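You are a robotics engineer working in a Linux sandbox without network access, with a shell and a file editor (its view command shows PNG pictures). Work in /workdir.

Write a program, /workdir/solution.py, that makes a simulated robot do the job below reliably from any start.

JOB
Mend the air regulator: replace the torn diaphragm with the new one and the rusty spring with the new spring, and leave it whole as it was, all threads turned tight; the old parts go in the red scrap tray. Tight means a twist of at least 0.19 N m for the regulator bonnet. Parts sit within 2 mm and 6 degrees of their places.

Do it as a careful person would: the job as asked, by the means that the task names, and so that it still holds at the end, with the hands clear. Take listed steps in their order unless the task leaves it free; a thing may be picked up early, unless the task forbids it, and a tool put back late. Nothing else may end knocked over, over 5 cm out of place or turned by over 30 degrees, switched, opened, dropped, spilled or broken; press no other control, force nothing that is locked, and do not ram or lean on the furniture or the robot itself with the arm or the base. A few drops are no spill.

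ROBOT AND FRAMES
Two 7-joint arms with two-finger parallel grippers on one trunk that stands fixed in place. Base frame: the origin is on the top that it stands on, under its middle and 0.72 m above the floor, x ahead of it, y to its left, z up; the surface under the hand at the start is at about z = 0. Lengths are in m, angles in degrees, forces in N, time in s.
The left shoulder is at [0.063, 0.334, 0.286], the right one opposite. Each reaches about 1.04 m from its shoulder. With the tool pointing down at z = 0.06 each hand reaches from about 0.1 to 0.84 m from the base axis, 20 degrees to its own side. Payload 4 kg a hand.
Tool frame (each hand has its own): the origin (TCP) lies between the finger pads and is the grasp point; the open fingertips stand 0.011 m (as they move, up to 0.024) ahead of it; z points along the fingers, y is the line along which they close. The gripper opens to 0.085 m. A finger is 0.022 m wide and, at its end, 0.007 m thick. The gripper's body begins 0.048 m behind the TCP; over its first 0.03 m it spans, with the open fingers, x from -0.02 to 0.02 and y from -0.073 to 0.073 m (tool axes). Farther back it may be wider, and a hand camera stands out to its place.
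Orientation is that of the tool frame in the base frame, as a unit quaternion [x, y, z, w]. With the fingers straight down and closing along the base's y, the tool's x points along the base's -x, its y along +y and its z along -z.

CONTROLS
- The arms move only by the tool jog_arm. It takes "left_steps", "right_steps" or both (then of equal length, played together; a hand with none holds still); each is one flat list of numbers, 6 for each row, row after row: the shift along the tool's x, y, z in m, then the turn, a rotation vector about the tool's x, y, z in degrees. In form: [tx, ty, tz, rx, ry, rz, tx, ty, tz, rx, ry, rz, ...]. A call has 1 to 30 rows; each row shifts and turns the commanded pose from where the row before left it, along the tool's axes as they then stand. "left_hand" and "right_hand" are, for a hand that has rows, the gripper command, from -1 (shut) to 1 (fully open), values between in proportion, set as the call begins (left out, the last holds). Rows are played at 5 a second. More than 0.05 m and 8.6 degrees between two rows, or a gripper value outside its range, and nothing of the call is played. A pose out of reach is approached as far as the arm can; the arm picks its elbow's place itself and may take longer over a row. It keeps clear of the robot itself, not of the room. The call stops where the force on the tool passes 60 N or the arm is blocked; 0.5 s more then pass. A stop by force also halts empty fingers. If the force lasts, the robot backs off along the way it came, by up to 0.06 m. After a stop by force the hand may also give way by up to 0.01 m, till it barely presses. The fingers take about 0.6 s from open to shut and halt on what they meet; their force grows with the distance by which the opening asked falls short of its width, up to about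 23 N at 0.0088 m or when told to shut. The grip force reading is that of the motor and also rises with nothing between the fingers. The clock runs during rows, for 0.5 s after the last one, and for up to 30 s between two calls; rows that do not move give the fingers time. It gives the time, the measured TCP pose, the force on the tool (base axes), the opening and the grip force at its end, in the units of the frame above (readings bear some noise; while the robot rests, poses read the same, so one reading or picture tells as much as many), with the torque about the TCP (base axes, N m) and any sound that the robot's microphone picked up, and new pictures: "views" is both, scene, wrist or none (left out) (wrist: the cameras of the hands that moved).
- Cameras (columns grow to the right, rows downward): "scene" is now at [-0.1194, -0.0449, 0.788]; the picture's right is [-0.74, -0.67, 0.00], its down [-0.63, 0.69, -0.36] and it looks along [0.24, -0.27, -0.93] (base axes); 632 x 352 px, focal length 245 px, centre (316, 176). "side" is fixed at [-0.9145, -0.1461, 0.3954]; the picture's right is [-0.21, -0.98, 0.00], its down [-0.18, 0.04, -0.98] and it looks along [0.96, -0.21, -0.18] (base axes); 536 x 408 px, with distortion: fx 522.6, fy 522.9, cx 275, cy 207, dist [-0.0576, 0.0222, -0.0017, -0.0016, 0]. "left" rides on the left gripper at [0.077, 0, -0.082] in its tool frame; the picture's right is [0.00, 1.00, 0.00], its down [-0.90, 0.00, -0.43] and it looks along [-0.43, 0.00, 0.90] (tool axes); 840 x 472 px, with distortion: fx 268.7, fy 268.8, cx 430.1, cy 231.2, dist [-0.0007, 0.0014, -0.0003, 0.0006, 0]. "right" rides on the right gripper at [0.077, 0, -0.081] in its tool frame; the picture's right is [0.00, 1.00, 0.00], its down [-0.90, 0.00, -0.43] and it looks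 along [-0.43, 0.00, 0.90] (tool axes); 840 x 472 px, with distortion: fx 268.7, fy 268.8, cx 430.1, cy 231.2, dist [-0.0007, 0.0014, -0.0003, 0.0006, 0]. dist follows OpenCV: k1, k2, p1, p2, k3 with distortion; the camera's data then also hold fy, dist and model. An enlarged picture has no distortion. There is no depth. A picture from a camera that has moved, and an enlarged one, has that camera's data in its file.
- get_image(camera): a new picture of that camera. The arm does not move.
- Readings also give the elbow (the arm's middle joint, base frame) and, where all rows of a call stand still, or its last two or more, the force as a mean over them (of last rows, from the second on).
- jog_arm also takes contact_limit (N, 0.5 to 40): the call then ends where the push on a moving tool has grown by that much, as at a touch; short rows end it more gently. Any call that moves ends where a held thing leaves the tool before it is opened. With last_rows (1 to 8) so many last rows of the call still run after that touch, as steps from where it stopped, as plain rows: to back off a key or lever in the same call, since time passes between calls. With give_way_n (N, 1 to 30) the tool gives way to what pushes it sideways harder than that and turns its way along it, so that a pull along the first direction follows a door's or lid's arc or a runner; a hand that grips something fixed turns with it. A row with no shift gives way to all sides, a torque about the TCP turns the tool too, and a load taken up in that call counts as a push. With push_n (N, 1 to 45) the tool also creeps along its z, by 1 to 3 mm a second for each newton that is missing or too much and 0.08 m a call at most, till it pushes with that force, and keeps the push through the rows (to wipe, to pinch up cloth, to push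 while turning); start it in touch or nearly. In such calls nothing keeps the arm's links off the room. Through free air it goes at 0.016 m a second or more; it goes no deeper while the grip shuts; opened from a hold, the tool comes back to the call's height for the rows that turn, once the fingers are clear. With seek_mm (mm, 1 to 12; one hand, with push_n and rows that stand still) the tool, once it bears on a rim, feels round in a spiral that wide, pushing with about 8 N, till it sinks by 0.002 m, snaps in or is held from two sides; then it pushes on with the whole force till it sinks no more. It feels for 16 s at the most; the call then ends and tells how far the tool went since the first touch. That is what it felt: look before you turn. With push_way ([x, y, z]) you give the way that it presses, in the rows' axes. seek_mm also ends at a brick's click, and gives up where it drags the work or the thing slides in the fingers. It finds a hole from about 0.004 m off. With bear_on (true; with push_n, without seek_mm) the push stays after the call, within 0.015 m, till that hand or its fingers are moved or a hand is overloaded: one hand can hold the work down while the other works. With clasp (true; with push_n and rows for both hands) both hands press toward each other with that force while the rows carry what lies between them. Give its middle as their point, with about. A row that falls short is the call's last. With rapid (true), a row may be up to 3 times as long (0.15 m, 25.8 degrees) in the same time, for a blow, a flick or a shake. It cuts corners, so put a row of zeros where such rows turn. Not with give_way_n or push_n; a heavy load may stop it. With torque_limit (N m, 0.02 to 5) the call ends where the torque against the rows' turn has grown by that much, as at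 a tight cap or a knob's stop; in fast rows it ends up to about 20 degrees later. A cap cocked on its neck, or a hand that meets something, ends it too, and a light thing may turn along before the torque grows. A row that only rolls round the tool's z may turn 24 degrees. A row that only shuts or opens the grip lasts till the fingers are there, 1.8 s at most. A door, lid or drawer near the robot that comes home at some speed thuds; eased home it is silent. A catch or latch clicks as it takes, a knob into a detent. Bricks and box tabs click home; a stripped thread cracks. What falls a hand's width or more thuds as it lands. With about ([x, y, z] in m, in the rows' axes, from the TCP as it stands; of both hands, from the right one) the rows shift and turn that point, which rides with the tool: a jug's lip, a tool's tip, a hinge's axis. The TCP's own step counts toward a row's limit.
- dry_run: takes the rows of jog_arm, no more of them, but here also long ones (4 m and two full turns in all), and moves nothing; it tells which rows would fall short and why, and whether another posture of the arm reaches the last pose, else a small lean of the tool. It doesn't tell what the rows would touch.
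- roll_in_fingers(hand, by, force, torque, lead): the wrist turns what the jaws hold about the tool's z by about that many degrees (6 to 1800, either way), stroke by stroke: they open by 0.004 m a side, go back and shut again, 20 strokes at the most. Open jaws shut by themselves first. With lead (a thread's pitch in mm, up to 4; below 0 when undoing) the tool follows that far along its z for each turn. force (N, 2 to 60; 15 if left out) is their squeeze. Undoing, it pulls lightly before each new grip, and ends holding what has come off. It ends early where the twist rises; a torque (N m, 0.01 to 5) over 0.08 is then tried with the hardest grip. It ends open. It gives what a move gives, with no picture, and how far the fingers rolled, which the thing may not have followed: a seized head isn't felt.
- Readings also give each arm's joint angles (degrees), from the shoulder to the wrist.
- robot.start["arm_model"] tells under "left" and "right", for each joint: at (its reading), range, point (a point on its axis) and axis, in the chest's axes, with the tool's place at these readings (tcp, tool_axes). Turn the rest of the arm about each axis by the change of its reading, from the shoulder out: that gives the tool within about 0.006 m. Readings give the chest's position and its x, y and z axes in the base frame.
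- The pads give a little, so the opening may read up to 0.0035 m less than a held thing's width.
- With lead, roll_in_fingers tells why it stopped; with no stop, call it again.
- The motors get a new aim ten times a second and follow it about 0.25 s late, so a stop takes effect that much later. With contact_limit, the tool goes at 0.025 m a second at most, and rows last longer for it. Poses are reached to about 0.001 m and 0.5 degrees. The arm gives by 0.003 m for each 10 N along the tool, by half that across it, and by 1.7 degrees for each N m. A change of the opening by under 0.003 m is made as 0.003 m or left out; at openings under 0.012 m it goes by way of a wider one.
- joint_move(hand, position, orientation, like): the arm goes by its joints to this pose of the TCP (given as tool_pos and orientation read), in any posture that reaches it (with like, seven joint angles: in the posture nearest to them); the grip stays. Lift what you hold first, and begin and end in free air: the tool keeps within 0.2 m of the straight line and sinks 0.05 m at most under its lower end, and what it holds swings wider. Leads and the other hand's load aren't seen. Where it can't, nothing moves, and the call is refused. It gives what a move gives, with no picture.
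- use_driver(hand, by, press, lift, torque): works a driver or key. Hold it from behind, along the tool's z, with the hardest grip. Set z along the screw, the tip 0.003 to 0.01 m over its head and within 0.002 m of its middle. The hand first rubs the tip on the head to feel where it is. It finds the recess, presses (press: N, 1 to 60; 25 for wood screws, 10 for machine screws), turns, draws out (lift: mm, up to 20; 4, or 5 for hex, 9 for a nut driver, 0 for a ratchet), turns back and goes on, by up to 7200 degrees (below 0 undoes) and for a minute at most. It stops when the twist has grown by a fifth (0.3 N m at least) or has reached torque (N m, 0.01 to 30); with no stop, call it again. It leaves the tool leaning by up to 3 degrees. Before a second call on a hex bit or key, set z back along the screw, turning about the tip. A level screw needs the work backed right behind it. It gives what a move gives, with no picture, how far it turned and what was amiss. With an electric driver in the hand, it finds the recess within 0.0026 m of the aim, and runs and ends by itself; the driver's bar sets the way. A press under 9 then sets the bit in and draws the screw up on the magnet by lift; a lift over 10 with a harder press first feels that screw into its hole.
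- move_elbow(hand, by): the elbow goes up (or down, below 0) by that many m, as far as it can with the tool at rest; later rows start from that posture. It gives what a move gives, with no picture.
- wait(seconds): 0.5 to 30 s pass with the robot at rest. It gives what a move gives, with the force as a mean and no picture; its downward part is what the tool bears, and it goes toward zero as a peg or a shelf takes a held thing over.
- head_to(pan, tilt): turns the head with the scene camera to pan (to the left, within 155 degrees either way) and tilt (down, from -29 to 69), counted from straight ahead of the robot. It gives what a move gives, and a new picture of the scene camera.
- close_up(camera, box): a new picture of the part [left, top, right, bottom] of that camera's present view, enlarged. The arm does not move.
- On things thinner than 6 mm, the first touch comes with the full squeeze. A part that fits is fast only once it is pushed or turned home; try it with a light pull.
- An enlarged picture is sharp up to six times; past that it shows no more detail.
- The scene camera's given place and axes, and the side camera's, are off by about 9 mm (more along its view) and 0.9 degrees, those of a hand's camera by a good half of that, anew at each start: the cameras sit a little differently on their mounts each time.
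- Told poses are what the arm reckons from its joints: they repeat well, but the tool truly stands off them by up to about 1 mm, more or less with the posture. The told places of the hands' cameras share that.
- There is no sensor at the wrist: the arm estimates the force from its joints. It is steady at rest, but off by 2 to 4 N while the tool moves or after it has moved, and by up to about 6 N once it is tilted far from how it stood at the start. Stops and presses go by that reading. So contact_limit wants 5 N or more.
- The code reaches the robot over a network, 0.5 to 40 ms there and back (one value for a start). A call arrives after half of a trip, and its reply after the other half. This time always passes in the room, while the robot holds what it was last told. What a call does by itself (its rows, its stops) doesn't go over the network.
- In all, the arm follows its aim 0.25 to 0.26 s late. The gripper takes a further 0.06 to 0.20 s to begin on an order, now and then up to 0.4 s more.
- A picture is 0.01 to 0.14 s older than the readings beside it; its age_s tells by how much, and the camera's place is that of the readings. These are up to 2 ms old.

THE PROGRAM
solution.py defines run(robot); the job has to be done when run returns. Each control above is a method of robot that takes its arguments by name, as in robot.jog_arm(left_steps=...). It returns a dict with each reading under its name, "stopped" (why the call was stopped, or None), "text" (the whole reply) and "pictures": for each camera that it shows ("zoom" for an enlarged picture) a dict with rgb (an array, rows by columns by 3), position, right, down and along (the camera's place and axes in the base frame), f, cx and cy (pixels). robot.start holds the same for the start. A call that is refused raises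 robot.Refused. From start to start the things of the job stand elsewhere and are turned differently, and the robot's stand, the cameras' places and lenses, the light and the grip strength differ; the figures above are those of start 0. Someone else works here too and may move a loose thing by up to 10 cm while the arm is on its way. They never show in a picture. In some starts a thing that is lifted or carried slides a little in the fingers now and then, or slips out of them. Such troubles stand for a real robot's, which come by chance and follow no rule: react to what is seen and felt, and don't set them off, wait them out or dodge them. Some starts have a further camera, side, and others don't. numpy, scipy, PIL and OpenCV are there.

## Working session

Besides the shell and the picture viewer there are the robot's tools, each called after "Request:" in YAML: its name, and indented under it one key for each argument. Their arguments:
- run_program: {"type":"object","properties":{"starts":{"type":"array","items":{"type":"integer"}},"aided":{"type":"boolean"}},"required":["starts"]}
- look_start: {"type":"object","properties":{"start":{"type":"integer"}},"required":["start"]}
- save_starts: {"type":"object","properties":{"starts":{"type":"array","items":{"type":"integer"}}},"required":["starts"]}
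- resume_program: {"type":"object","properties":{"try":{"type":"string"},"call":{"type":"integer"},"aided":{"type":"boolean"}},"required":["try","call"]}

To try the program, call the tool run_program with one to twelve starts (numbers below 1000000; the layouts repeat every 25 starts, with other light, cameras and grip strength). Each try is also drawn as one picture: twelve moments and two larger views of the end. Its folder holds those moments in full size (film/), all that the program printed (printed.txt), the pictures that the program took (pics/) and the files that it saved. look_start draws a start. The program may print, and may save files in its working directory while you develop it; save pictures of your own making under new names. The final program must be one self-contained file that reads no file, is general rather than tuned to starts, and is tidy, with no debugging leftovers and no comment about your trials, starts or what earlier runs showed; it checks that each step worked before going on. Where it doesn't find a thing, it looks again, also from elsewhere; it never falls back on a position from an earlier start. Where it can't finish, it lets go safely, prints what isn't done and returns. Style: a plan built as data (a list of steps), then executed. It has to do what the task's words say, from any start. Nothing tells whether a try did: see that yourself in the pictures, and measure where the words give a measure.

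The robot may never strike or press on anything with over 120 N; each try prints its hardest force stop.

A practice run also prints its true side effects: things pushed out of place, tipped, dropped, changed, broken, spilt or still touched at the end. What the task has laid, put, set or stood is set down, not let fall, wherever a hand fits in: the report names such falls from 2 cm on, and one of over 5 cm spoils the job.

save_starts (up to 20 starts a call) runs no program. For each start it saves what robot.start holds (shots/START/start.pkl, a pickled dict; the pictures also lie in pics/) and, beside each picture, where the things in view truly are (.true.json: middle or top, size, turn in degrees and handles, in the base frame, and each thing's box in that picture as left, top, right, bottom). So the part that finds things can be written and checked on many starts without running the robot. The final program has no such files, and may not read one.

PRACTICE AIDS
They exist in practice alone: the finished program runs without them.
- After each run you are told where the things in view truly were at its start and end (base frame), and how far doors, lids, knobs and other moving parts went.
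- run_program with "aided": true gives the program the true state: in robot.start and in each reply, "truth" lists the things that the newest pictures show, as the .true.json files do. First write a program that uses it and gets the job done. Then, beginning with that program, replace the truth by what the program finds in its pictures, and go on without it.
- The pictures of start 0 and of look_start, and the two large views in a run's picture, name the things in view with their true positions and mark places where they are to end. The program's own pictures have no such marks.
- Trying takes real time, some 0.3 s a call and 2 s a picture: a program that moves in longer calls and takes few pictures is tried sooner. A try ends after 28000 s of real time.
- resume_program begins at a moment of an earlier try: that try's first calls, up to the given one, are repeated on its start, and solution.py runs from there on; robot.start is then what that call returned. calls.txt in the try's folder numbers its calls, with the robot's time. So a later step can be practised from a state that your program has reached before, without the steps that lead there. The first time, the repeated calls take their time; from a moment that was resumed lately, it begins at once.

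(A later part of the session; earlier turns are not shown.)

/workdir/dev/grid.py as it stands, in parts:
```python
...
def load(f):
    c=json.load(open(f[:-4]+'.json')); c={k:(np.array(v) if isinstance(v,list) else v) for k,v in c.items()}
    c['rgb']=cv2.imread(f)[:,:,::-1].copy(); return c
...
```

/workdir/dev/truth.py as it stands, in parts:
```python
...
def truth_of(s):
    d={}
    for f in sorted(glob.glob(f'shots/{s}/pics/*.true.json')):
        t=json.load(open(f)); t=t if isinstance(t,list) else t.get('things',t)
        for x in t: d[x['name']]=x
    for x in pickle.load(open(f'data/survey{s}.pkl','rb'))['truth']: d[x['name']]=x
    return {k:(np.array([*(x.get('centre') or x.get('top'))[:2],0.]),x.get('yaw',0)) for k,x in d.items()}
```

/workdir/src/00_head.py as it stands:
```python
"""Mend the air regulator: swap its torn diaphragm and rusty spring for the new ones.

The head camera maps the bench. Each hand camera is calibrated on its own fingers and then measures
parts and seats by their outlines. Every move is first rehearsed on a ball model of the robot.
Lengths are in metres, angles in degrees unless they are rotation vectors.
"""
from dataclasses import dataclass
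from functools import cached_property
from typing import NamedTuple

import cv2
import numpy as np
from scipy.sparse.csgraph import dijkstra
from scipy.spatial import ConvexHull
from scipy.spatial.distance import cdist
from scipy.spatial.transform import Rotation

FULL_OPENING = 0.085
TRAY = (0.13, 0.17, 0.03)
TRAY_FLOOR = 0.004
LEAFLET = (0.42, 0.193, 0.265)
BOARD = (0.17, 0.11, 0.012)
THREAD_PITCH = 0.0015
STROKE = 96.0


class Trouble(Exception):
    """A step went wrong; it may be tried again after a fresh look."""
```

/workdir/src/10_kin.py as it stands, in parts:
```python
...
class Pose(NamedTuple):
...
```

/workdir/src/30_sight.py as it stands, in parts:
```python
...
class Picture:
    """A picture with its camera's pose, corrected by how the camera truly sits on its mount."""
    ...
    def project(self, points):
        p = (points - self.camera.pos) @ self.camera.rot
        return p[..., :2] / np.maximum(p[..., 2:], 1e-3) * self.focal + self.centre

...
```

```bash
cd /workdir && cat dev/t_parts.py dev/truth.py dev/grid.py dev/mont.py; cat solution.py
```

```text
import re,glob,json,sys,pickle,time
for f in ('00_head','10_kin','20_parts','30_sight'): exec(open(f'src/{f}.py').read())
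sys.path.insert(0,'dev'); from grid import load
np.set_printoptions(precision=4, suppress=True, linewidth=200)
exec('def draw'+open('dev/vis0.py').read().split('def draw')[1].replace('pic.rgb.copy()','(255*(pic.rgb/255)**0.7).astype(np.uint8)'))
f=pickle.load(open('data/survey3.pkl','rb'))['fingers'][3]
pic=Picture(f['pic'],Pose(np.zeros(3))); tool=Pose(f['pos'],f['rot']); e=finger_edges(f['width']); sp=spread_of([.005,.005,.007],(.35,.35),.35)
ch,s=polish_edges(pic,e,tool,sp,search_edges(pic,e,tool,sp)); print(ch[:3]*1000,np.degrees(ch[3:]),s); X=pickle.load(open('data/GX.pkl','rb'))[1][7]; print(X[:3]*1000,np.degrees(X[3:]*10))
M=pic.told.inverse().then(tool).then(tool.changed(ch).inverse()).then(pic.told)
L=open('runs/012_start3/printed.txt').read().split('\n'); V=[]
for l in L:
    m=re.search(r' p=\[(.*?)\] z=\[(.*?)\] yaw=(\S+).* w=(\S+)',l)
    if m: last=(np.array(m[1].split(),float),float(m[4]))
    if l.startswith('PIC'): V.append(dict(pos=last[0],w=last[1],tag=l[4:]))
a=np.arcsin(0.4302); NOM=np.array([[0,1,0],[-np.cos(a),0,-np.sin(a)],[-np.sin(a),0,np.cos(a)]])
zs=sorted(f for f in glob.glob('runs/012_start3/pics/*_zoom.png') if '150' not in f and '152' not in f)
for v,f in zip(V,zs):
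    c=load(f); v['pic']=Picture(c,M); v['tool']=Pose(v['pos'],np.array([c['right'],c['down'],c['along']]).T@NOM)
P=lambda z:vec(.12,.185,z)
cases=[(7,NECK,P(.056)),(5,NECK,P(.056)),(5,TORN_DIAPHRAGM,P(.063)),(8,NEW_DIAPHRAGM,vec(.094,.07)),(9,NEW_DIAPHRAGM,vec(.094,.07,.03)),(10,NECK,P(.056)),
 (3,RUSTY_SPRING,P(.067)),(4,RUSTY_SPRING,P(.097)),(11,NEW_SPRING,vec(.207,.083)),(12,NEW_SPRING,vec(.207,.083,.03)),(16,NEW_SPRING,P(.067)),
 (1,BUTTON,P(.095)),(14,BUTTON,vec(.261,.16)),(15,BUTTON,vec(.261,.16,.03)),(18,BONNET,vec(.261,.251)),(19,BONNET,vec(.261,.251,.03))]
if __name__=='__main__':
  ims=[]
  for i,part,p in cases:
    v=V[i]; pic=v['pic']; hb=hand_balls(v['w'])[-20:]; hb=np.c_[v['tool'].outer(hb[:,:3]),hb[:,3]]
    t=time.time(); pose,s=measure(pic,part.shape,Pose(p+[.003,-.002,0]),spread_of([.005,.005,.0015]),lambda q:behind_balls(pic.camera.pos,q,hb))
    print(i,v['tag'],part.name,((pose.pos-p)*1000).round(2),round(s,2),round(time.time()-t,2))
    eye=pose.inner(pic.camera.pos)
    if part.shape is SPRING:
        def sc(sp):
            R=about_z(sp); e=[x@R.T for x in SPRING.edges(eye@R)]; return pic.contrast(*pic.across(pose.outer(e[0]),e[1]),1.0).mean(),sp,e
        _,sp,e=max((sc(sp) for sp in range(0,360,5)),key=lambda x:x[0]); print('  spin',sp)
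    else: e=part.shape.edges(eye)
    im=draw(pic,pose.outer(e[0])); u,w=pic.project(pose.outer(UP*part.shape.height/2)).astype(int); u=np.clip(u,236,604); ims.append(im[:,u-236:u+236])
  show(ims,4,1)
import json,glob,pickle,numpy as np
def truth_of(s):
    d={}
    for f in sorted(glob.glob(f'shots/{s}/pics/*.true.json')):
        t=json.load(open(f)); t=t if isinstance(t,list) else t.get('things',t)
        for x in t: d[x['name']]=x
    for x in pickle.load(open(f'data/survey{s}.pkl','rb'))['truth']: d[x['name']]=x
    return {k:(np.array([*(x.get('centre') or x.get('top'))[:2],0.]),x.get('yaw',0)) for k,x in d.items()}
import json,glob,sys,numpy as np,cv2
sys.path.insert(0,'dev')
def load(f):
    c=json.load(open(f[:-4]+'.json')); c={k:(np.array(v) if isinstance(v,list) else v) for k,v in c.items()}
    c['rgb']=cv2.imread(f)[:,:,::-1].copy(); return c
def proj(c,P):
    d=np.atleast_2d(P)-c['position']; z=d@c['along']
    return np.c_[c['cx']+c['f']*(d@c['right'])/z,c['cy']+c['f']*(d@c['down'])/z]
import sys
from PIL import Image
def mont(fs,cols=2,out='/tmp/m.png',scale=1.0):
    ims=[Image.open(f).convert('RGB') for f in fs]
    ims=[i.resize((int(i.width*scale),int(i.height*scale)),Image.LANCZOS) if scale!=1 else i for i in ims]
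    w=max(i.width for i in ims);h=max(i.height for i in ims)
    W=Image.new('RGB',(w*cols,h*((len(ims)+cols-1)//cols)))
    for k,i in enumerate(ims): W.paste(i,((k%cols)*w,(k//cols)*h))
    W.save(out)
if __name__=='__main__':
    mont(sys.argv[3:],int(sys.argv[1]),scale=float(sys.argv[2]))
import cv2
import numpy as np
from scipy.spatial.transform import Rotation

FULL_OPENING = 0.085
TRAY = (0.13, 0.17, 0.03)
LEAFLET = (0.42, 0.193, 0.265)
BOARD = (0.16, 0.11, 0.012)


# --------------------------------------------------------------------------- geometry

UP = np.array([0.0, 0.0, 1.0])


def vec(x, y, z=0.0):
    return np.array([x, y, z], float)


def at_height(point, z):
    return vec(point[0], point[1], z)


def norm(v):
    return np.linalg.norm(v, axis=-1)


def wrap(degrees):
    return (degrees + 180.0) % 360.0 - 180.0


def turn(rotvec):
    """Rotation matrices of rotation vectors (radians), for any leading shape."""
    rotvec = np.asarray(rotvec, float)
    return Rotation.from_rotvec(rotvec.reshape(-1, 3)).as_matrix().reshape(rotvec.shape + (3,))


def about_z(degrees):
    return turn(np.radians(np.asarray(degrees, float))[..., None] * UP)


def apply(rot, points):
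    return (rot @ points[..., None])[..., 0]


def tool_frame(yaw, tilt):
    """Fingers down, camera side towards the bearing yaw, wrist leaning to that side by tilt."""
    lean = turn(np.radians(np.asarray(tilt, float))[..., None] * vec(0, 1))
    return about_z(yaw) @ lean @ np.diag([1.0, -1.0, -1.0])


def yaw_and_tilt(rot):
    yaw = np.degrees(np.arctan2(rot[0, 1], -rot[1, 1]))
    return yaw, np.degrees(np.arctan2(-rot[2, 0], -rot[2, 2]))


def tip_reach(opening):
    """How far the fingertips stand ahead of the TCP at this opening."""
    return 0.024 - 0.013 * (opening / FULL_OPENING) ** 2.6


def hand_balls(opening):
    """Balls [x, y, z, radius] in the tool frame that cover the hand; the fingers come first."""
    y, tip = opening / 2, tip_reach(opening)
    fingers = [(x, s * (y + 0.005), tip - back, 0.0075)
               for s in (-1, 1) for x in (-0.005, 0.005) for back in (0.006, 0.018, 0.03)]
    joint, knuckle = vec(0, y + 0.024, tip - 0.044), vec(0, 0.056, -0.073)
    links = [(0, s * p[1], p[2], 0.016) for s in (-1, 1) for p in np.linspace(joint, knuckle, 4)]
    body = [(0, -0.022, -0.07, 0.026), (0, 0.022, -0.07, 0.026), (0, 0, -0.12, 0.042),
            (0.085, 0, -0.098, 0.022), (0.056, 0, -0.116, 0.012), (-0.042, 0, -0.097, 0.021),
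            (-0.042, 0, -0.115, 0.021)] + [(0.056, y, -0.148, 0.023) for y in (-0.03, 0, 0.03)]
    return np.array(fingers + links + body)


FINGER_BALLS = 12


class Chain:
    """Kinematics of one arm; joint angles are in degrees, and any number of postures go at once."""

    def __init__(self, start, hand):
        model = start["arm_model"][hand]
        chest, chest_axes = np.array(start["chest position"]), np.array(start["chest axes"])
        self.rest = np.array(model["at"], float)
        self.limits = np.array(model["range"], float)
        self.points = np.array(model["point"]) @ chest_axes + chest
        self.axes = np.array(model["axis"]) @ chest_axes
        self.axes /= norm(self.axes)[:, None]
        self.tcp = np.array(model["tcp"]) @ chest_axes + chest
        self.tool = Rotation.from_matrix((np.array(model["tool_axes"]) @ chest_axes).T).as_matrix()
        self.foot = at_height(self.points[0], 0.0)
        self.shoulder = at_height(self.foot, self.points[1, 2])
        self.sense = np.sign(self.axes[0, 2])
        shoulder, elbow, wrist = self.points[[1, 3, 5]]
        self.bones = norm(elbow - shoulder), norm(wrist - elbow), norm(self.tcp - wrist)
        balls = []
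        for link, joint, radius in ((1, 1, 0.048), (3, 3, 0.048), (5, 5, 0.038)):
            balls += [(link, self.points[joint] + self.axes[joint] * radius * s, radius) for s in (-0.65, 0.65)]
        balls += [(2, p, 0.052) for p in np.linspace(shoulder, elbow, 10)[1:-1]]
        balls += [(4, p, r) for p, r in zip(np.linspace(elbow, wrist, 8)[1:-1], np.linspace(0.052, 0.042, 6))]
        balls += [(6, p, 0.04) for p in np.linspace(wrist, self.tcp, 9)[1:5]]
        self.ball_link, self.ball_at, self.ball_radius = (np.array(column) for column in zip(*balls))

    def _links(self, q):
        rot, shift = [np.broadcast_to(np.eye(3), q.shape[:-1] + (3, 3))], [np.zeros(q.shape[:-1] + (3,))]
        turns = turn(np.radians(q - self.rest)[..., None] * self.axes)
        for i, point in enumerate(self.points):
            shift.append(shift[-1] + apply(rot[-1], point - turns[..., i, :, :] @ point))
            rot.append(rot[-1] @ turns[..., i, :, :])
        return np.stack(rot, -3), np.stack(shift, -2)

    def step(self, q, pos, rot, free=np.ones(7)):
        """The least change of the free joints that takes the tool to a pose, and the error before it."""
        rots, shifts = self._links(q)
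        here, facing = rots[:, 7] @ self.tcp + shifts[:, 7], rots[:, 7] @ self.tool
        axes = apply(rots[:, :7], self.axes)
        arms = here[:, None] - apply(rots[:, :7], self.points) - shifts[:, :7]
        jac = np.concatenate([np.cross(axes, arms), axes], -1) * free[:, None]
        error = np.hstack([pos - here, Rotation.from_matrix(rot @ facing.swapaxes(1, 2)).as_rotvec()])
        pull = np.linalg.solve(jac.swapaxes(1, 2) @ jac + 1e-5 * np.eye(6), error[..., None])
        return np.clip(np.degrees(jac @ pull)[..., 0], -30, 30), norm(error)

    def posture(self, pos, rot):
        """Elbow-up joint angles for tool poses, and which of the poses are truly reached."""
        upper, fore, hand = self.bones
        to_wrist = pos - rot[:, :, 2] * hand - self.shoulder
        bearing = np.degrees(np.arctan2(to_wrist[:, 1], to_wrist[:, 0]))
        span = np.clip(norm(to_wrist), 0.2, upper + fore - 0.002)
        elbow = np.degrees(np.arccos((span ** 2 - upper ** 2 - fore ** 2) / (2 * upper * fore)))
        shoulder = np.degrees(np.arctan2(norm(to_wrist[:, :2]), to_wrist[:, 2])
                              - np.arccos((span ** 2 + upper ** 2 - fore ** 2) / (2 * span * upper)))
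        forearm = about_z(bearing) @ turn(np.radians(shoulder + elbow)[:, None] * vec(0, 1))
        wrist = Rotation.from_matrix(forearm.swapaxes(1, 2) @ rot @ about_z(180)).as_euler("ZYZ", degrees=True)
        q = np.column_stack([self.sense * bearing, shoulder, 0 * bearing, elbow,
                             -self.sense * wrist[:, 0], wrist[:, 1], -self.sense * wrist[:, 2]])
        for _ in range(5):
            change, error = self.step(q, pos, rot, np.array([1.0, 1, 0, 1, 1, 1, 1]))
            q = wrap(q + change)
        return q, error < 1e-3

    def spare_angle(self, q):
        """Degrees left to the nearest limit; the turning joints count less, as the arm shuns their ends."""
        spare = np.minimum(q - self.limits[:, 0], self.limits[:, 1] - q)
        spare[..., 3] = np.minimum(spare[..., 3], q[..., 3] - 12)
        return (spare - [10, 5, 10, 2, 10, 5, 12]).min(-1)

    def balls(self, q, in_tool):
        """Centres and radii of the arm's balls, followed by those given in the tool frame."""
        rots, shifts = self._links(q)
        link = np.r_[self.ball_link, np.full(len(in_tool), 7)]
        at = np.vstack([self.ball_at, in_tool[:, :3] @ self.tool.T + self.tcp])
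        return apply(rots[..., link, :, :], at) + shifts[..., link, :], np.r_[self.ball_radius, in_tool[:, 3]]


def outside(*excess):
    """Distance to a solid from the excesses along its perpendicular directions."""
    excess = np.stack(excess)
    return np.sqrt((np.maximum(excess, 0) ** 2).sum(0)) + np.minimum(excess.max(0), 0)


def box(pos, yaw, length, width, height, low=0.0):
    def distance(points):
        p = (points - pos) @ about_z(yaw)
        return outside(abs(p[..., 0]) - length / 2, abs(p[..., 1]) - width / 2,
                       np.maximum(p[..., 2] - height, low - p[..., 2]))
    return distance


def post(pos, radius, height):
    return lambda p: outside(norm(p[..., :2] - pos[:2]) - radius, p[..., 2] - pos[2] - height)


def rod(a, b, radius):
    def distance(p):
        along = np.clip((p - a) @ (b - a) / norm(b - a) ** 2, 0, 1)
        return norm(p - a - along[..., None] * (b - a)) - radius
    return distance


def tray_solid(pos, yaw):
    outer, inner = box(pos, yaw, *TRAY), box(pos, yaw, TRAY[0] - 0.008, TRAY[1] - 0.008, 1.0, -1.0)
    return lambda p: outside(outer(p), -inner(p))


def leaflet_solid(pos, yaw):
    length, depth, height = LEAFLET

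    def distance(points):
        p = (points - pos) @ about_z(yaw)
        face = (p[..., 2] * depth - (p[..., 1] + depth / 2) * height) / np.hypot(depth, height)
        section = np.maximum(face, outside(p[..., 1] - depth / 2, p[..., 2] - height))
        return outside(abs(p[..., 0]) - length / 2, section)
    return distance


MAST = [post(vec(0, 0), 0.047, 0.05), post(vec(0, 0), 0.04, 0.07), box(vec(-0.012, 0), 0, 0.17, 0.056, 0.1, 0.075),
        rod(vec(0, 0, 0.095), vec(-0.16, 0, 0.73), 0.02), rod(vec(-0.16, 0, 0.79), vec(-0.1, 0, 0.79), 0.07)]
import numpy as np, pickle, time
from scipy.spatial.transform import Rotation as Rot
np.set_printoptions(precision=4, suppress=True, linewidth=200)
def down(yaw, tilt=0.0):
    """camera side (tool x) points to azimuth yaw; tilt>0 leans the hand's body to the camera side"""
    a=np.radians(yaw); x=np.array([np.cos(a),np.sin(a),0]); z=np.array([0,0,-1.]); y=np.cross(z,x)
    return np.column_stack([x,y,z])@Rot.from_rotvec([0,-np.radians(tilt),0]).as_matrix()
class Bot:
    def __init__(s,robot):
        s.r=robot; s.last=robot.start; s.log=[]
    def pose(s,h):
        return np.array(s.last[h+'_tool_pos']), Rot.from_quat(s.last[h+'_orientation']).as_matrix()
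    def call(s,name,tag='',**kw):
        r=getattr(s.r,name)(**kw)
        if 'left_tool_pos' in r: s.last=r
        h=kw.get('hand') or ('left' if 'left_steps' in kw else 'right')
        if 'left_tool_pos' in r:
            p,R=s.pose(h)
            print(f"[{name} {tag}] t={r['time_s']} {h} p={p} z={R[:,2]} yaw={np.degrees(np.arctan2(R[1,0],R[0,0])):.1f} F={r[h+'_wrist_force']} T={r[h+'_wrist_torque']} w={r[h+'_width']} g={r[h+'_gripper_force']} q={r[h+'_joint angles']} {r.get(h+'_mean force','')} {r['stopped'] or ''}")
            extra=[l for l in r['text'].split('\n') if not l.startswith(('left_','right_','chest','head','time_s')) and 'joints allow' not in l]
            if extra: print('     ',extra)
        elif name=='dry_run': print('[dry]',tag,r['text'])
        return r
    def rows(s,p0,R0,p1,R1,step=0.04,ang=8.):
        rv=Rot.from_matrix(R0.T@R1).as_rotvec()
        n=int(max(1,np.ceil(np.linalg.norm(p1-p0)/step),np.ceil(np.degrees(np.linalg.norm(rv))/ang)))
        out=[];R=R0
        for i in range(n):
            out.append(list(R.T@(p1-p0)/n)+list(np.degrees(rv)/n)); R=R@Rot.from_rotvec(rv/n).as_matrix()
        return out
    def move(s,h,p,R=None,step=0.04,ang=8.,grip=None,tag='',still=0,**kw):
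        p0,R0=s.pose(h)
        rows=s.rows(p0,R0,np.array(p,float),R0 if R is None else R,step,ang)+[[0]*6]*still
        for i in range(0,len(rows),30):
            k=dict(kw); k[h+'_steps']=[float(v) for r in rows[i:i+30] for v in r]
            if grip is not None: k[h+'_hand']=grip
            r=s.call('jog_arm',tag,**k)
            if r['stopped']: break
        return r
    def grip(s,h,w,n=4):
        return s.call('jog_arm','grip',**{h+'_steps':[0]*6*n,h+'_hand':float(np.clip(w/0.085*2-1,-1,1))})
    def dry(s,h,p,R,tag=''):
        p0,R0=s.pose(h)
        rv=Rot.from_matrix(R0.T@R).as_rotvec()
        return s.call('dry_run',tag,**{h+'_steps':[float(v) for v in list(R0.T@(np.array(p)-p0))+list(np.degrees(rv))]})
    def zoom(s,cam,P,half,pic=None):
        pic=pic or s.r.get_image(camera=cam)['pictures'][cam]
        d=np.array(P)-pic['position']; z=d@pic['along']
        u=pic['cx']+pic['f']*(d@pic['right'])/z; v=pic['cy']+pic['f']*(d@pic['down'])/z
        H,W=pic['rgb'].shape[:2]; hv=pic['f']*half/z; hu=hv*W/H
        box=[int(max(0,u-hu)),int(max(0,v-hv)),int(min(W,u+hu)),int(min(H,v+hv))]
        return s.r.close_up(camera=cam,box=box)
    def truth(s,name,r=None):
        for t in (r or s.last).get('truth',[]):
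            if t['name']==name: return t
import json
def zoom_on(robot,cam,pic,pts):
    d=np.array(pts)-pic['position']; z=d@pic['along']
    uv=np.c_[pic['cx']+pic['f']*(d@pic['right'])/z,pic['cy']+pic['f']*(d@pic['down'])/z]
    size=np.array(pic['rgb'].shape[1::-1]); lo,hi=uv.min(0),uv.max(0)
    s=size*np.clip(((hi-lo)/size).max(),1/6,1); c=np.clip((lo+hi-s)/2,0,size-s)
    return robot.close_up(camera=cam,box=[int(v) for v in np.r_[c,c+s]])
def run(robot):
    out={}
    r=robot.head_to(pan=0,tilt=69); pic=r['pictures']['scene']; out['head']=dict(pic); out['truth']=r['truth']+robot.start['truth']
    out['tiles']=[]
    for x in (0.02,0.28):
        for y in (-0.28,0.28):
            z=zoom_on(robot,'scene',pic,[(x-0.15,y-0.3,0),(x+0.15,y+0.3,0),(x-0.15,y+0.3,0)]); out['tiles'].append(dict(z['pictures']['zoom']))
    out['fingers']=[]
    for w in (0.085,0.05,0.022):
        r=robot.jog_arm(left_steps=[0]*6,right_steps=[0]*6,left_hand=w/0.085*2-1,right_hand=w/0.085*2-1)
        r=robot.wait(seconds=0.5)
        for h in ('left','right'):
            p=np.array(r[h+'_tool_pos']); R=Rotation.from_quat(r[h+'_orientation']).as_matrix()
            pts=[p+R@[x,y,z] for x in (-0.015,0.02) for y in (-w/2-0.02,w/2+0.02) for z in (-0.03,0.03)]
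            z=zoom_on(robot,h,robot.start['pictures'][h],pts)
            out['fingers'].append(dict(hand=h,asked=w,width=r[h+'_width'],pos=p,rot=R,pic=dict(z['pictures']['zoom'])))
    out['reading']={k:v for k,v in r.items() if k not in('pictures','truth')}
    pickle.dump(out,open('survey.pkl','wb'))
    print(r['time_s'])
```

```bash
cd /workdir && python dev/t_parts.py; cat dev/vis0.py | tail -20; cat dev/e7.py dev/lib1.py
```

```text
[-2.3614  2.9465  1.5467] [-0.1117  0.1787  0.1581] 0.684962
[-2.4218  2.9414  1.5431] [-0.1159  0.1638  0.2344]
7 neck regulator's neck [ 0.35 -0.39  0.65] 0.43 0.11
5 torn diaphragm regulator's neck [-0.62 -0.23 -1.49] 0.36 0.12
5 torn diaphragm torn diaphragm [ 0.19 -0.21  0.64] 0.34 0.16
8 new diaphragm new diaphragm [ 0.33 -0.25  0.72] 0.43 0.16
9 inhand new diaphragm new diaphragm [-0.02 -0.32 -0.1 ] 0.32 0.18
10 target new diaphragm regulator's neck [-20.48   1.04   0.5 ] 0.22 0.15
3 rusty spring rusty spring [ 3.73 -0.78  1.6 ] 0.15 0.17
  spin 280
4 inhand rusty spring rusty spring [4.13 0.31 1.08] 0.24 0.22
  spin 355
11 new spring new spring [-0.07  0.06 -1.74] 0.3 0.18
  spin 265
12 inhand new spring new spring [ 0.53  3.26 -0.86] 0.17 0.22
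  spin 305
16 target spring button new spring [ 3.99 -0.37  0.32] 0.19 0.17
  spin 10
1 spring button spring button [1.09 0.07 1.8 ] 0.4 0.13
14 spring button spring button [0.88 0.25 1.29] 0.41 0.16
15 inhand spring button spring button [-0.37  2.67 -0.49] 0.12 0.13
18 regulator bonnet regulator bonnet [ 1.04 -0.12  0.42] 0.32 0.16
19 inhand regulator bonnet regulator bonnet [ 2.81 -2.75  2.91] 0.1 0.17
    return cv2.remap(image, uv.astype(np.float32), None, cv2.INTER_LINEAR, borderMode=cv2.BORDER_REPLICATE)
def best_fit(score, guesses, stages, keep=30, count=400):
    random = np.random.default_rng(0)
    for stage in stages:
        marks = score(guesses, stage)
        order = np.argsort(-marks)[:keep]
        best = guesses[order]
        a, b, c = best[random.integers(keep, size=(3, count))]
        guesses = np.vstack([best, a + (b - c) * random.uniform(0.2, 1.0, (count, 1))])
    return best[0], marks[order[0]]
def draw(pic,pts,col=(0,255,0),im=None,r=1):
    im=pic.rgb.copy() if im is None else im
    for u,v in pic.project(pts): cv2.circle(im,(int(u*16),int(v*16)),r*16,col,-1,cv2.LINE_AA,4)
    return im
def show(ims,cols=3,s=0.75,out='/tmp/m.png'):
    ims=[cv2.resize(i,None,fx=s,fy=s,interpolation=cv2.INTER_AREA if s<=1 else cv2.INTER_CUBIC) for i in ims]
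    h=max(i.shape[0] for i in ims); w=max(i.shape[1] for i in ims)
    W=np.zeros((h*((len(ims)+cols-1)//cols),w*cols,3),np.uint8)
    for k,i in enumerate(ims): W[k//cols*h:k//cols*h+i.shape[0],k%cols*w:k%cols*w+i.shape[1]]=i
    cv2.imwrite(out,W[:,:,::-1])
def run(robot):
    b=Bot1(robot); h='right'; R=down(0)
    P=np.array([0.12,0.185,0]); SB=np.array([0.26,0.25,0]); SU=np.array([0.26,0.16,0]); T=np.array([0.177,-0.088,0.004])
    D=np.array([0.094,0.07,0]); S=np.array([0.207,0.083,0])
    Z=lambda z:np.array([0,0,z])
    def look(P,half,tag):
        pic=robot.get_image(camera=h); b.last['truth']=pic['truth']
        r=b.zoom(h,P,half,pic['pictures'][h]); print('PIC',tag)
    def inhand(tag,dz=0.028,half=0.03):
        look(b.pose(h)[0]-Z(dz),half,'inhand '+tag)
    def op(w): return w/0.085*2-1
    def pick(name,p,ztcp,w,zlook,half):
        b.go(h,p+Z(ztcp+0.05),R,right_hand=op(w+0.014)); look(p+Z(zlook),half,name)
        b.go(h,p+Z(ztcp),step=0.01); b.grip(h,0,1); b.th(name)
        b.go(h,p+Z(ztcp+0.03),step=0.005); b.th(name); inhand(name)
        b.go(h,p+Z(0.18))
    def put(name,p,ztcp,w,zt=None):
        b.go(h,p*[1,1,0]+Z(0.18),R); b.go(h,p+Z(ztcp+0.025),step=0.03)
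        if zt: look(p+Z(zt),0.04,'target '+name)
        b.go(h,p+Z(ztcp+0.012),step=0.03)
        b.go(h,p+Z(ztcp-0.004),step=0.001,contact_limit=5); b.th(name)
        b.grip(h,w+0.008,1); b.go(h,p+Z(ztcp+0.05),step=0.01); b.th(name); b.go(h,p*[1,1,0]+Z(0.18))
    b.go(h,P+Z(0.19),down(-124),step=0.01)
    b.go(h,[0.28,0.15,0.19],down(160)); b.go(h,[0.28,0.15,0.19],R); b.go(h,SB+Z(0.19),R); inhand('bonnet',0.04,0.045)
    put('regulator bonnet',SB,0.0616,0.035)
    pick('spring button',P,0.126,0.022,0.095,0.04); put('spring button',SU,0.031,0.022)
    pick('rusty spring',P,0.1015,0.022,0.08,0.035); put('rusty spring',T+[0.02,0.03,0],0.0345,0.022)
    pick('torn diaphragm',P,0.0935,0.013,0.068,0.03); put('torn diaphragm',T+[0.0,-0.03,0],0.0305,0.013)
    b.go(h,P+Z(0.18)); b.go(h,P+Z(0.12)); look(P+Z(0.065),0.03,'neck')
    b.zoom('side',P+Z(0.06),0.07);b.zoom('side',SU+Z(0.01),0.07); b.go(h,P+Z(0.18)); b.go(h,D+Z(0.18))
    pick('new diaphragm',D,0.0305,0.013,0.005,0.03); put('new diaphragm',P,0.0935,0.013,0.07)
    b.go(h,S+Z(0.18))
    pick('new spring',S,0.0345,0.022,0.017,0.03); put('new spring',P,0.1015,0.022,0.08)
    b.go(h,SU+Z(0.18))
    pick('spring button',SU,0.031,0.022,0.01,0.025); put('spring button',P,0.126,0.022,0.1)
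    look(P+Z(0.09),0.04,'stack')
    b.go(h,SB+Z(0.18))
    pick('regulator bonnet',SB,0.056,0.035,0.04,0.05)
class Bot1(Bot):
    def __init__(s,robot):
        Bot.__init__(s,robot); s.cmd={h:s.pose(h) for h in ('left','right')}
    def jog(s,h,rows,tag='',**kw):
        rows=np.array(rows,float).reshape(-1,6); rows[:,:3]=rows[:,:3].round(4); rows[:,3:]=rows[:,3:].round(2)
        r=s.call('jog_arm',tag,**{h+'_steps':[float(v) for v in rows.ravel()]},**kw)
        assert 'out of reach' not in r['text']
        p,R=s.cmd[h]; p0=p
        for w in rows: p=p+R@w[:3]; R=R@Rot.from_rotvec(np.radians(w[3:])).as_matrix()
        s.cmd[h]=(p,R)
        if r['stopped']:
            m,Rm=s.pose(h); d=p-p0; n=np.linalg.norm(d)
            s.cmd[h]=(p0+d*((m-p0)@d)/n**2 if n>0.002 else m, R if np.abs(rows[:,3:]).max()<0.1 else Rm)
        return r
    def go(s,h,p,R=None,step=0.04,ang=8.,still=0,tag='',**kw):
        p0,R0=s.cmd[h]; p=np.array(p,float); R=R0 if R is None else R
        rv=Rot.from_matrix(R0.T@R).as_rotvec()
        n=int(max(1,np.ceil(np.linalg.norm(p-p0)/step),np.ceil(np.degrees(np.linalg.norm(rv))/ang)))
        rows=[];pc,Rc=p0,R0
        for i in range(1,n+1):
            w=np.r_[(Rc.T@(p0+(p-p0)*i/n-pc)).round(4),Rot.from_matrix(Rc.T@R0@Rot.from_rotvec(rv*i/n).as_matrix()).as_rotvec(degrees=True).round(2)]
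            rows.append(w); pc=pc+Rc@w[:3]; Rc=Rc@Rot.from_rotvec(w[3:],degrees=True).as_matrix()
        rows+= [np.zeros(6)]*still
        for i in range(0,len(rows),30):
            r=s.jog(h,rows[i:i+30],tag,**kw)
            if r['stopped']: break
        return r
    def jm(s,h,p,R,like):
        r=s.call('joint_move',hand=h,position=[float(v) for v in p],orientation=list(map(float,Rot.from_matrix(R).as_quat())),like=[float(v) for v in like]); s.cmd[h]=(np.array(p,float),R); return r
    def th(s,name):
        t=s.truth(name); print('    ',name,t and (t['centre'],t['foot_top_z'],t['yaw'],t['tilt']))
```

View /tmp/m.png

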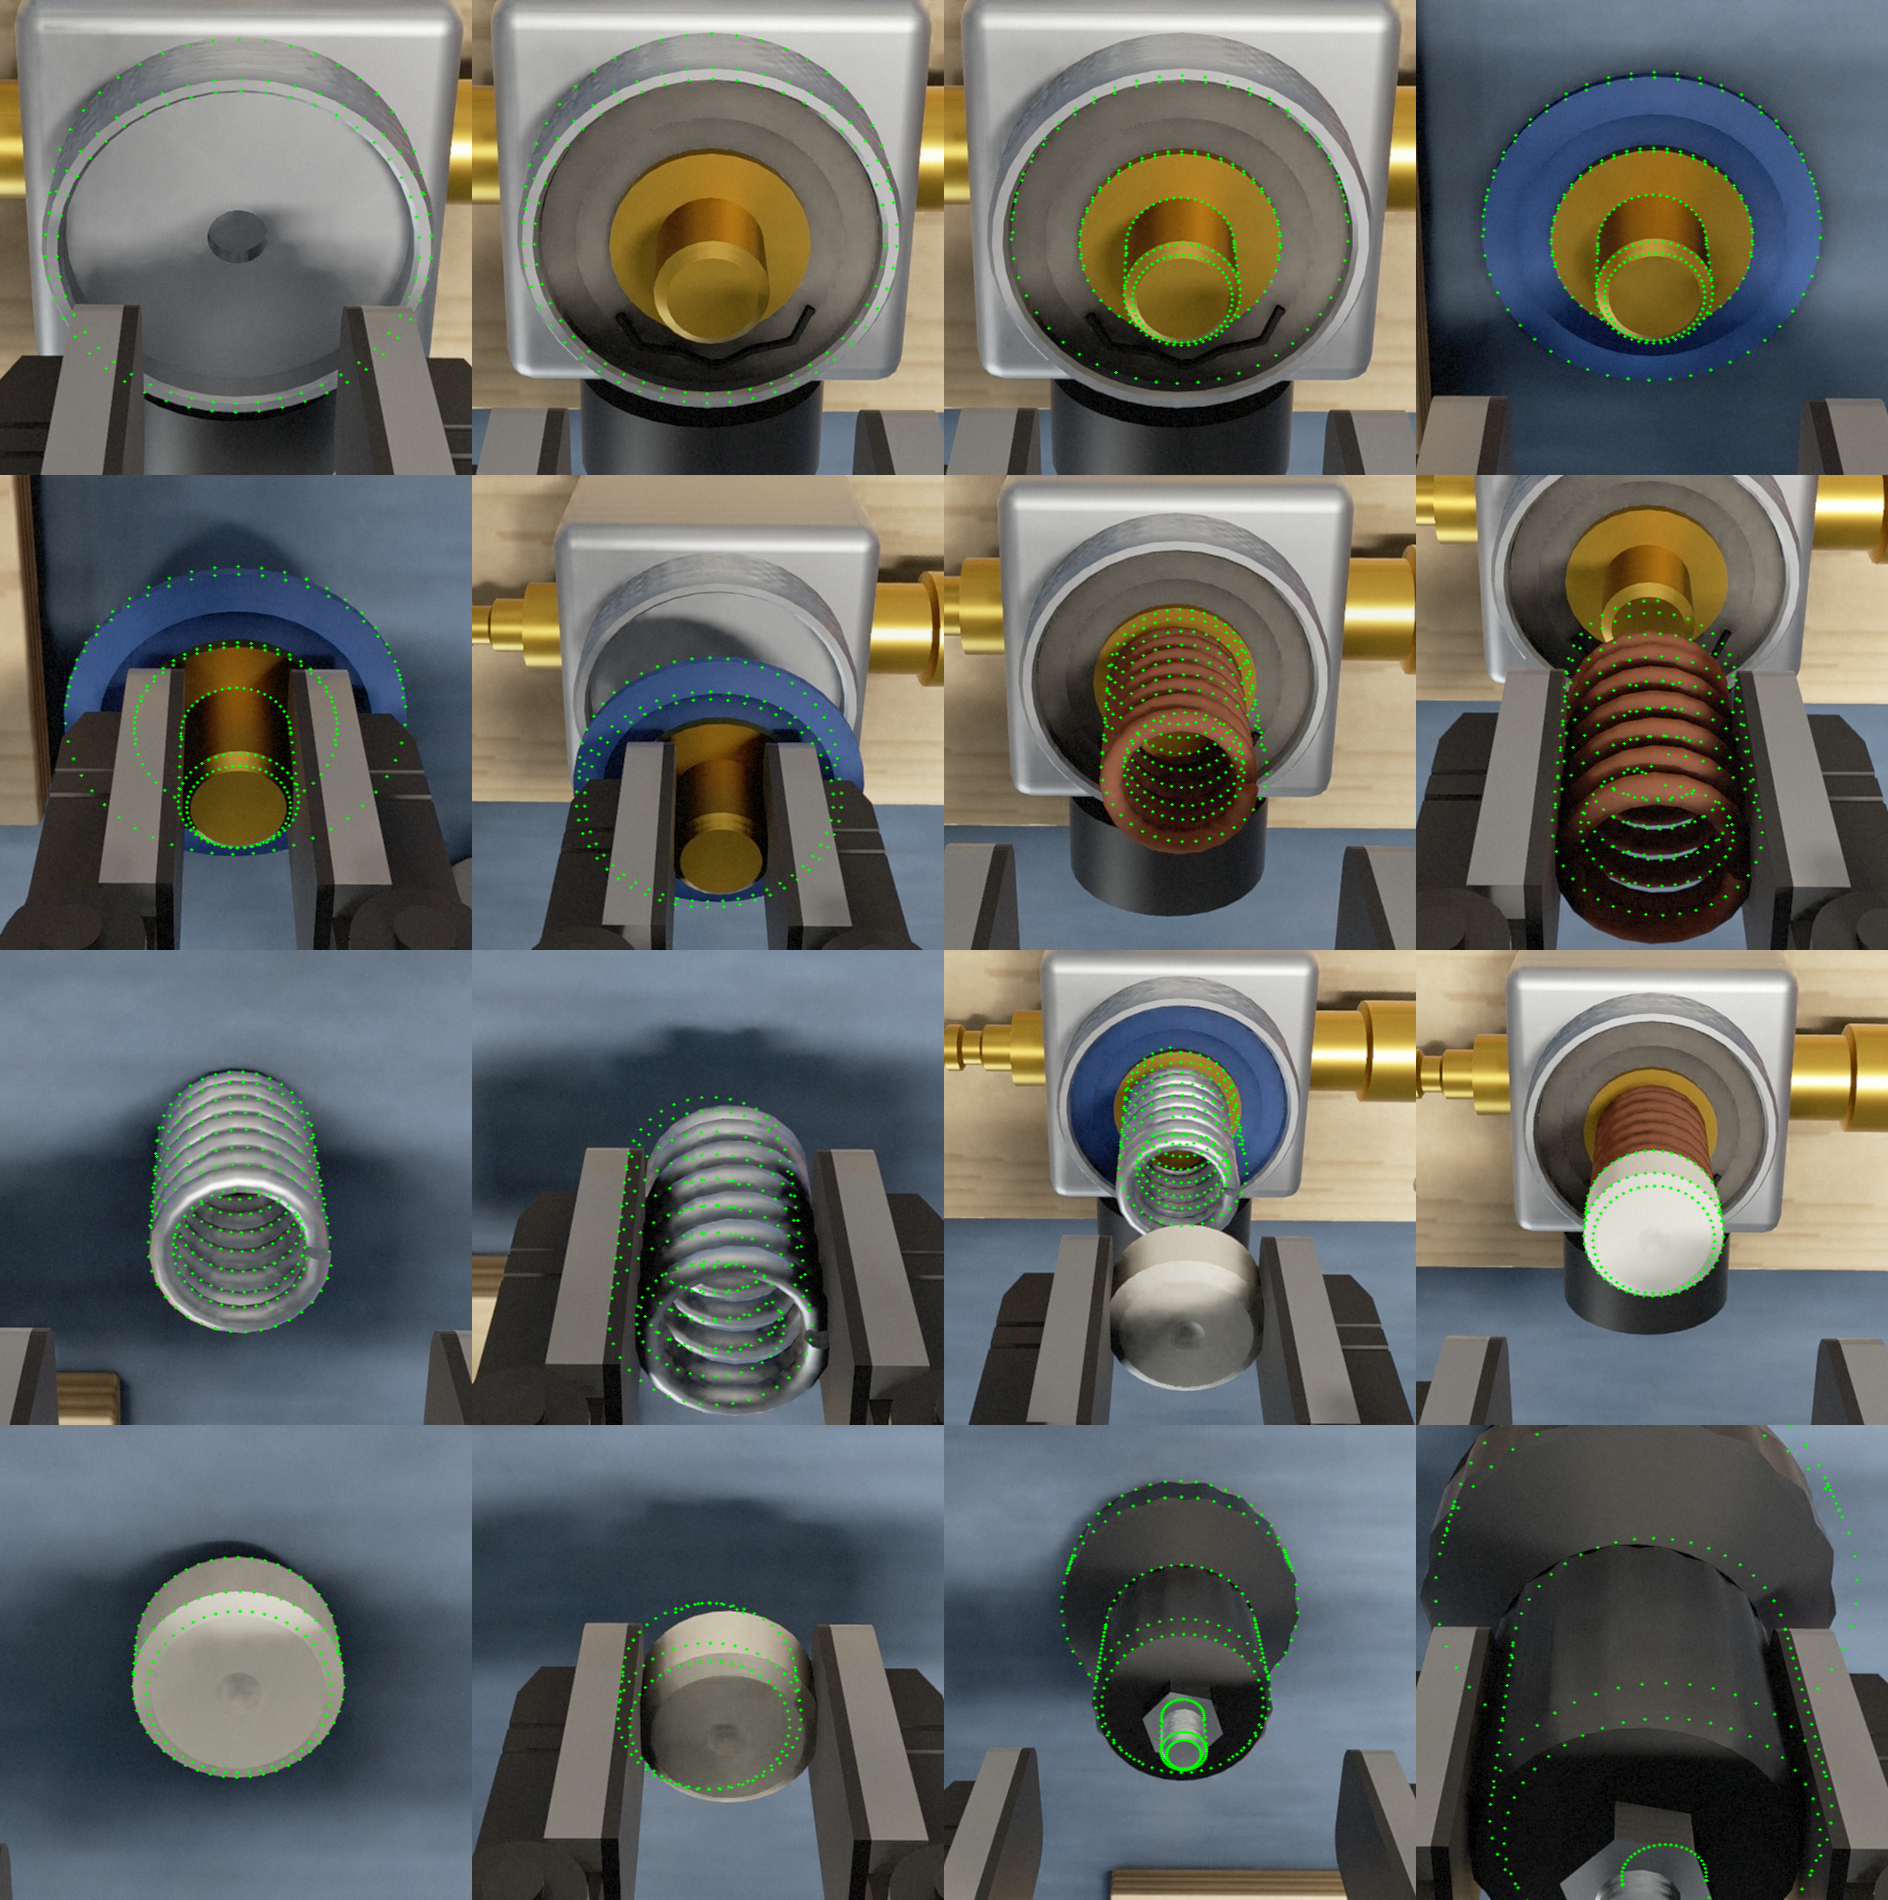

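View /workdir/start0/pics/000_scene.png

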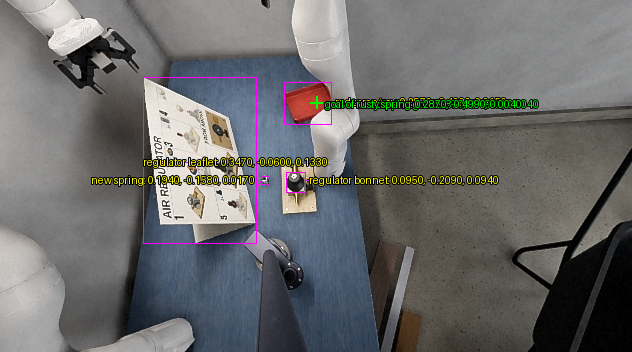

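```bash
cd /workdir && cat > dev/common.py <<'EOF'
import re,glob,json,sys,pickle,time,os
os.chdir('/workdir')
for f in sorted(glob.glob('src/*.py')): exec(compile(open(f).read(),f,'exec'))
sys.path.insert(0,'dev'); from grid import load; from truth import truth_of
np.set_printoptions(precision=4, suppress=True, linewidth=200)
NOMOUNT=Pose(np.zeros(3))
def survey_data(s): return pickle.load(open(f'data/survey{s}.pkl','rb'))
def view(pic,g=0.8): return (255*(pic.rgb/255)**g).astype(np.uint8)
def draw(pic,pts,col=(0,255,0),im=None,r=1):
    im=view(pic) if im is None else im
    for u,v in np.clip(pic.project(np.reshape(pts,(-1,3))),-1e4,1e4): cv2.circle(im,(int(u*16),int(v*16)),int(r*16),col,-1,cv2.LINE_AA,4)
    return im
def label(im,t,at=(4,16)):
    cv2.putText(im,str(t),at,0,0.55,(0,0,0),3,cv2.LINE_AA); cv2.putText(im,str(t),at,0,0.55,(255,255,0),1,cv2.LINE_AA); return im
def show(ims,cols=3,s=0.75,out='/tmp/m.png'):
    ims=[cv2.resize(i,None,fx=s,fy=s,interpolation=cv2.INTER_AREA if s<=1 else cv2.INTER_CUBIC) for i in ims]
    h=max(i.shape[0] for i in ims); w=max(i.shape[1] for i in ims)
    W=np.zeros((h*((len(ims)+cols-1)//cols),w*cols,3),np.uint8)
    for k,i in enumerate(ims): W[k//cols*h:k//cols*h+i.shape[0],k%cols*w:k%cols*w+i.shape[1]]=i
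    cv2.imwrite(out,W[:,:,::-1])
EOF
cat > /tmp/a.py <<'EOF'
exec(open('/workdir/dev/common.py').read())
ims=[]
for s in (0,1,3,7,9,11,12,17,22):
    d=survey_data(s); pic=Picture(d['head'],NOMOUNT); ims.append(label(view(pic),s))
show(ims,3,1)
for s in range(25):
    t=truth_of(s); r=survey_data(s)['reading']
    print(s,' '.join(f"{k.split()[-1][:5]}=({p[0]:.2f},{p[1]:.2f},{y:.0f})" for k,(p,y) in sorted(t.items()) if k!='red scrap tray'),np.round(r['left_tool_pos'],2),np.round(r['right_tool_pos'],2))
EOF
python /tmp/a.py
```

```text
0 diaph=(0.17,-0.40,-72) sprin=(0.19,-0.16,166) bonne=(0.10,-0.21,-45) leafl=(0.35,-0.06,-30) scrap=(0.29,-0.50,-28) [ 0.54 -0.07  0.31] [ 0.44 -0.54  0.33]
1 diaph=(0.17,0.01,39) sprin=(0.24,-0.12,103) bonne=(0.08,-0.09,90) scrap=(0.08,0.17,116) [0.54 0.04 0.33] [ 0.35 -0.3   0.38]
2 diaph=(0.22,-0.31,133) sprin=(0.13,-0.13,3) bonne=(0.10,-0.21,-45) leafl=(0.42,-0.13,-26) scrap=(0.34,-0.44,-54) [ 0.46 -0.03  0.4 ] [ 0.4  -0.43  0.35]
3 diaph=(0.09,0.07,48) sprin=(0.21,0.08,-87) bonne=(0.12,0.18,-90) leafl=(0.48,0.16,-85) scrap=(0.18,-0.09,-93) [0.43 0.58 0.33] [0.37 0.06 0.33]
4 diaph=(0.19,0.06,-6) sprin=(0.25,0.01,-16) bonne=(0.08,-0.09,90) scrap=(0.03,0.15,74) [0.36 0.11 0.38] [ 0.46 -0.28  0.34]
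5 diaph=(0.16,-0.38,127) sprin=(0.20,-0.30,139) bonne=(0.10,-0.21,-45) leafl=(0.38,-0.10,-53) scrap=(0.33,-0.42,-50) [ 0.46 -0.    0.37] [ 0.32 -0.33  0.4 ]
6 diaph=(0.16,-0.33,120) sprin=(0.13,-0.15,180) bonne=(0.10,-0.21,-45) leafl=(0.34,-0.12,-52) scrap=(0.30,-0.46,-67) [ 0.46 -0.06  0.39] [ 0.42 -0.47  0.37]
7 diaph=(0.20,0.28,17) sprin=(0.24,0.12,-35) bonne=(0.13,0.17,90) scrap=(0.21,0.47,75) [0.44 0.55 0.36] [0.37 0.04 0.29]
8 diaph=(0.21,-0.09,-56) sprin=(0.17,0.04,-59) bonne=(0.08,-0.09,90) scrap=(0.12,0.17,83) [0.46 0.04 0.41] [ 0.36 -0.29  0.4 ]
9 diaph=(0.23,-0.12,138) sprin=(0.05,-0.09,-168) bonne=(0.08,-0.18,90) scrap=(0.11,0.14,104) [ 0.45 -0.08  0.35] [ 0.43 -0.49  0.36]
10 diaph=(0.06,-0.10,-113) sprin=(0.27,-0.34,97) bonne=(0.10,-0.21,-45) leafl=(0.41,-0.05,-46) scrap=(0.30,-0.49,-18) [ 0.46 -0.02  0.39] [ 0.34 -0.47  0.37]
11 diaph=(0.15,-0.03,175) sprin=(0.22,-0.21,-24) bonne=(0.13,-0.18,90) scrap=(0.15,0.15,67) [ 0.54 -0.    0.31] [ 0.39 -0.48  0.36]
12 diaph=(0.10,0.08,-110) sprin=(0.19,-0.06,113) bonne=(0.03,-0.14,90) scrap=(0.06,0.20,91) [ 0.45 -0.08  0.29] [ 0.37 -0.55  0.38]
13 diaph=(0.20,-0.33,107) sprin=(0.23,-0.21,26) bonne=(0.10,-0.21,-45) leafl=(0.38,-0.15,-46) scrap=(0.32,-0.39,-42) [ 0.45 -0.07  0.39] [ 0.42 -0.47  0.4 ]
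14 diaph=(0.17,-0.32,171) sprin=(0.04,-0.11,-140) bonne=(0.10,-0.21,-45) leafl=(0.31,-0.02,-50) scrap=(0.29,-0.45,-42) [ 0.45 -0.09  0.31] [ 0.43 -0.52  0.33]
15 diaph=(0.17,-0.34,-67) sprin=(0.22,-0.23,-43) bonne=(0.10,-0.21,-45) leafl=(0.43,-0.08,-59) scrap=(0.31,-0.40,-31) [ 0.46 -0.04  0.36] [ 0.36 -0.51  0.35]
16 diaph=(0.25,0.30,60) sprin=(0.21,0.23,134) bonne=(0.13,0.17,90) scrap=(0.20,0.47,113) [0.41 0.48 0.38] [0.37 0.05 0.34]
17 diaph=(0.16,-0.21,-40) sprin=(0.00,-0.26,97) bonne=(0.03,-0.14,-45) leafl=(0.22,0.06,-33) scrap=(0.23,-0.37,-60) [ 0.37 -0.07  0.35] [ 0.38 -0.5   0.33]
18 diaph=(0.18,-0.05,68) sprin=(0.12,0.02,25) bonne=(0.08,-0.18,90) scrap=(0.02,0.15,94) [ 0.54 -0.04  0.33] [ 0.43 -0.45  0.4 ]
19 diaph=(0.17,0.02,-25) sprin=(0.17,-0.06,-19) bonne=(0.08,-0.09,90) scrap=(0.08,0.15,75) [0.54 0.04 0.33] [ 0.37 -0.28  0.39]
20 diaph=(0.21,-0.03,-159) sprin=(0.12,0.03,-99) bonne=(0.08,-0.09,90) scrap=(0.08,0.17,64) [0.46 0.03 0.37] [ 0.38 -0.26  0.34]
21 diaph=(0.13,-0.07,-165) sprin=(0.16,-0.14,-166) bonne=(0.03,-0.14,90) scrap=(0.09,0.17,112) [ 0.54 -0.01  0.33] [ 0.4  -0.43  0.36]
22 diaph=(0.25,0.01,-103) sprin=(0.03,-0.11,53) bonne=(0.13,-0.04,90) scrap=(0.16,0.16,-6) [0.36 0.11 0.39] [ 0.46 -0.29  0.34]
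23 diaph=(0.09,-0.10,-155) sprin=(0.23,-0.16,79) bonne=(0.10,-0.21,-45) leafl=(0.36,-0.07,-49) scrap=(0.28,-0.47,-48) [ 0.45 -0.07  0.41] [ 0.42 -0.63  0.32]
24 diaph=(0.18,-0.47,129) sprin=(0.19,-0.11,37) bonne=(0.10,-0.21,-45) leafl=(0.42,-0.05,-48) scrap=(0.37,-0.40,-58) [ 0.54 -0.05  0.31] [ 0.37 -0.53  0.41]
```

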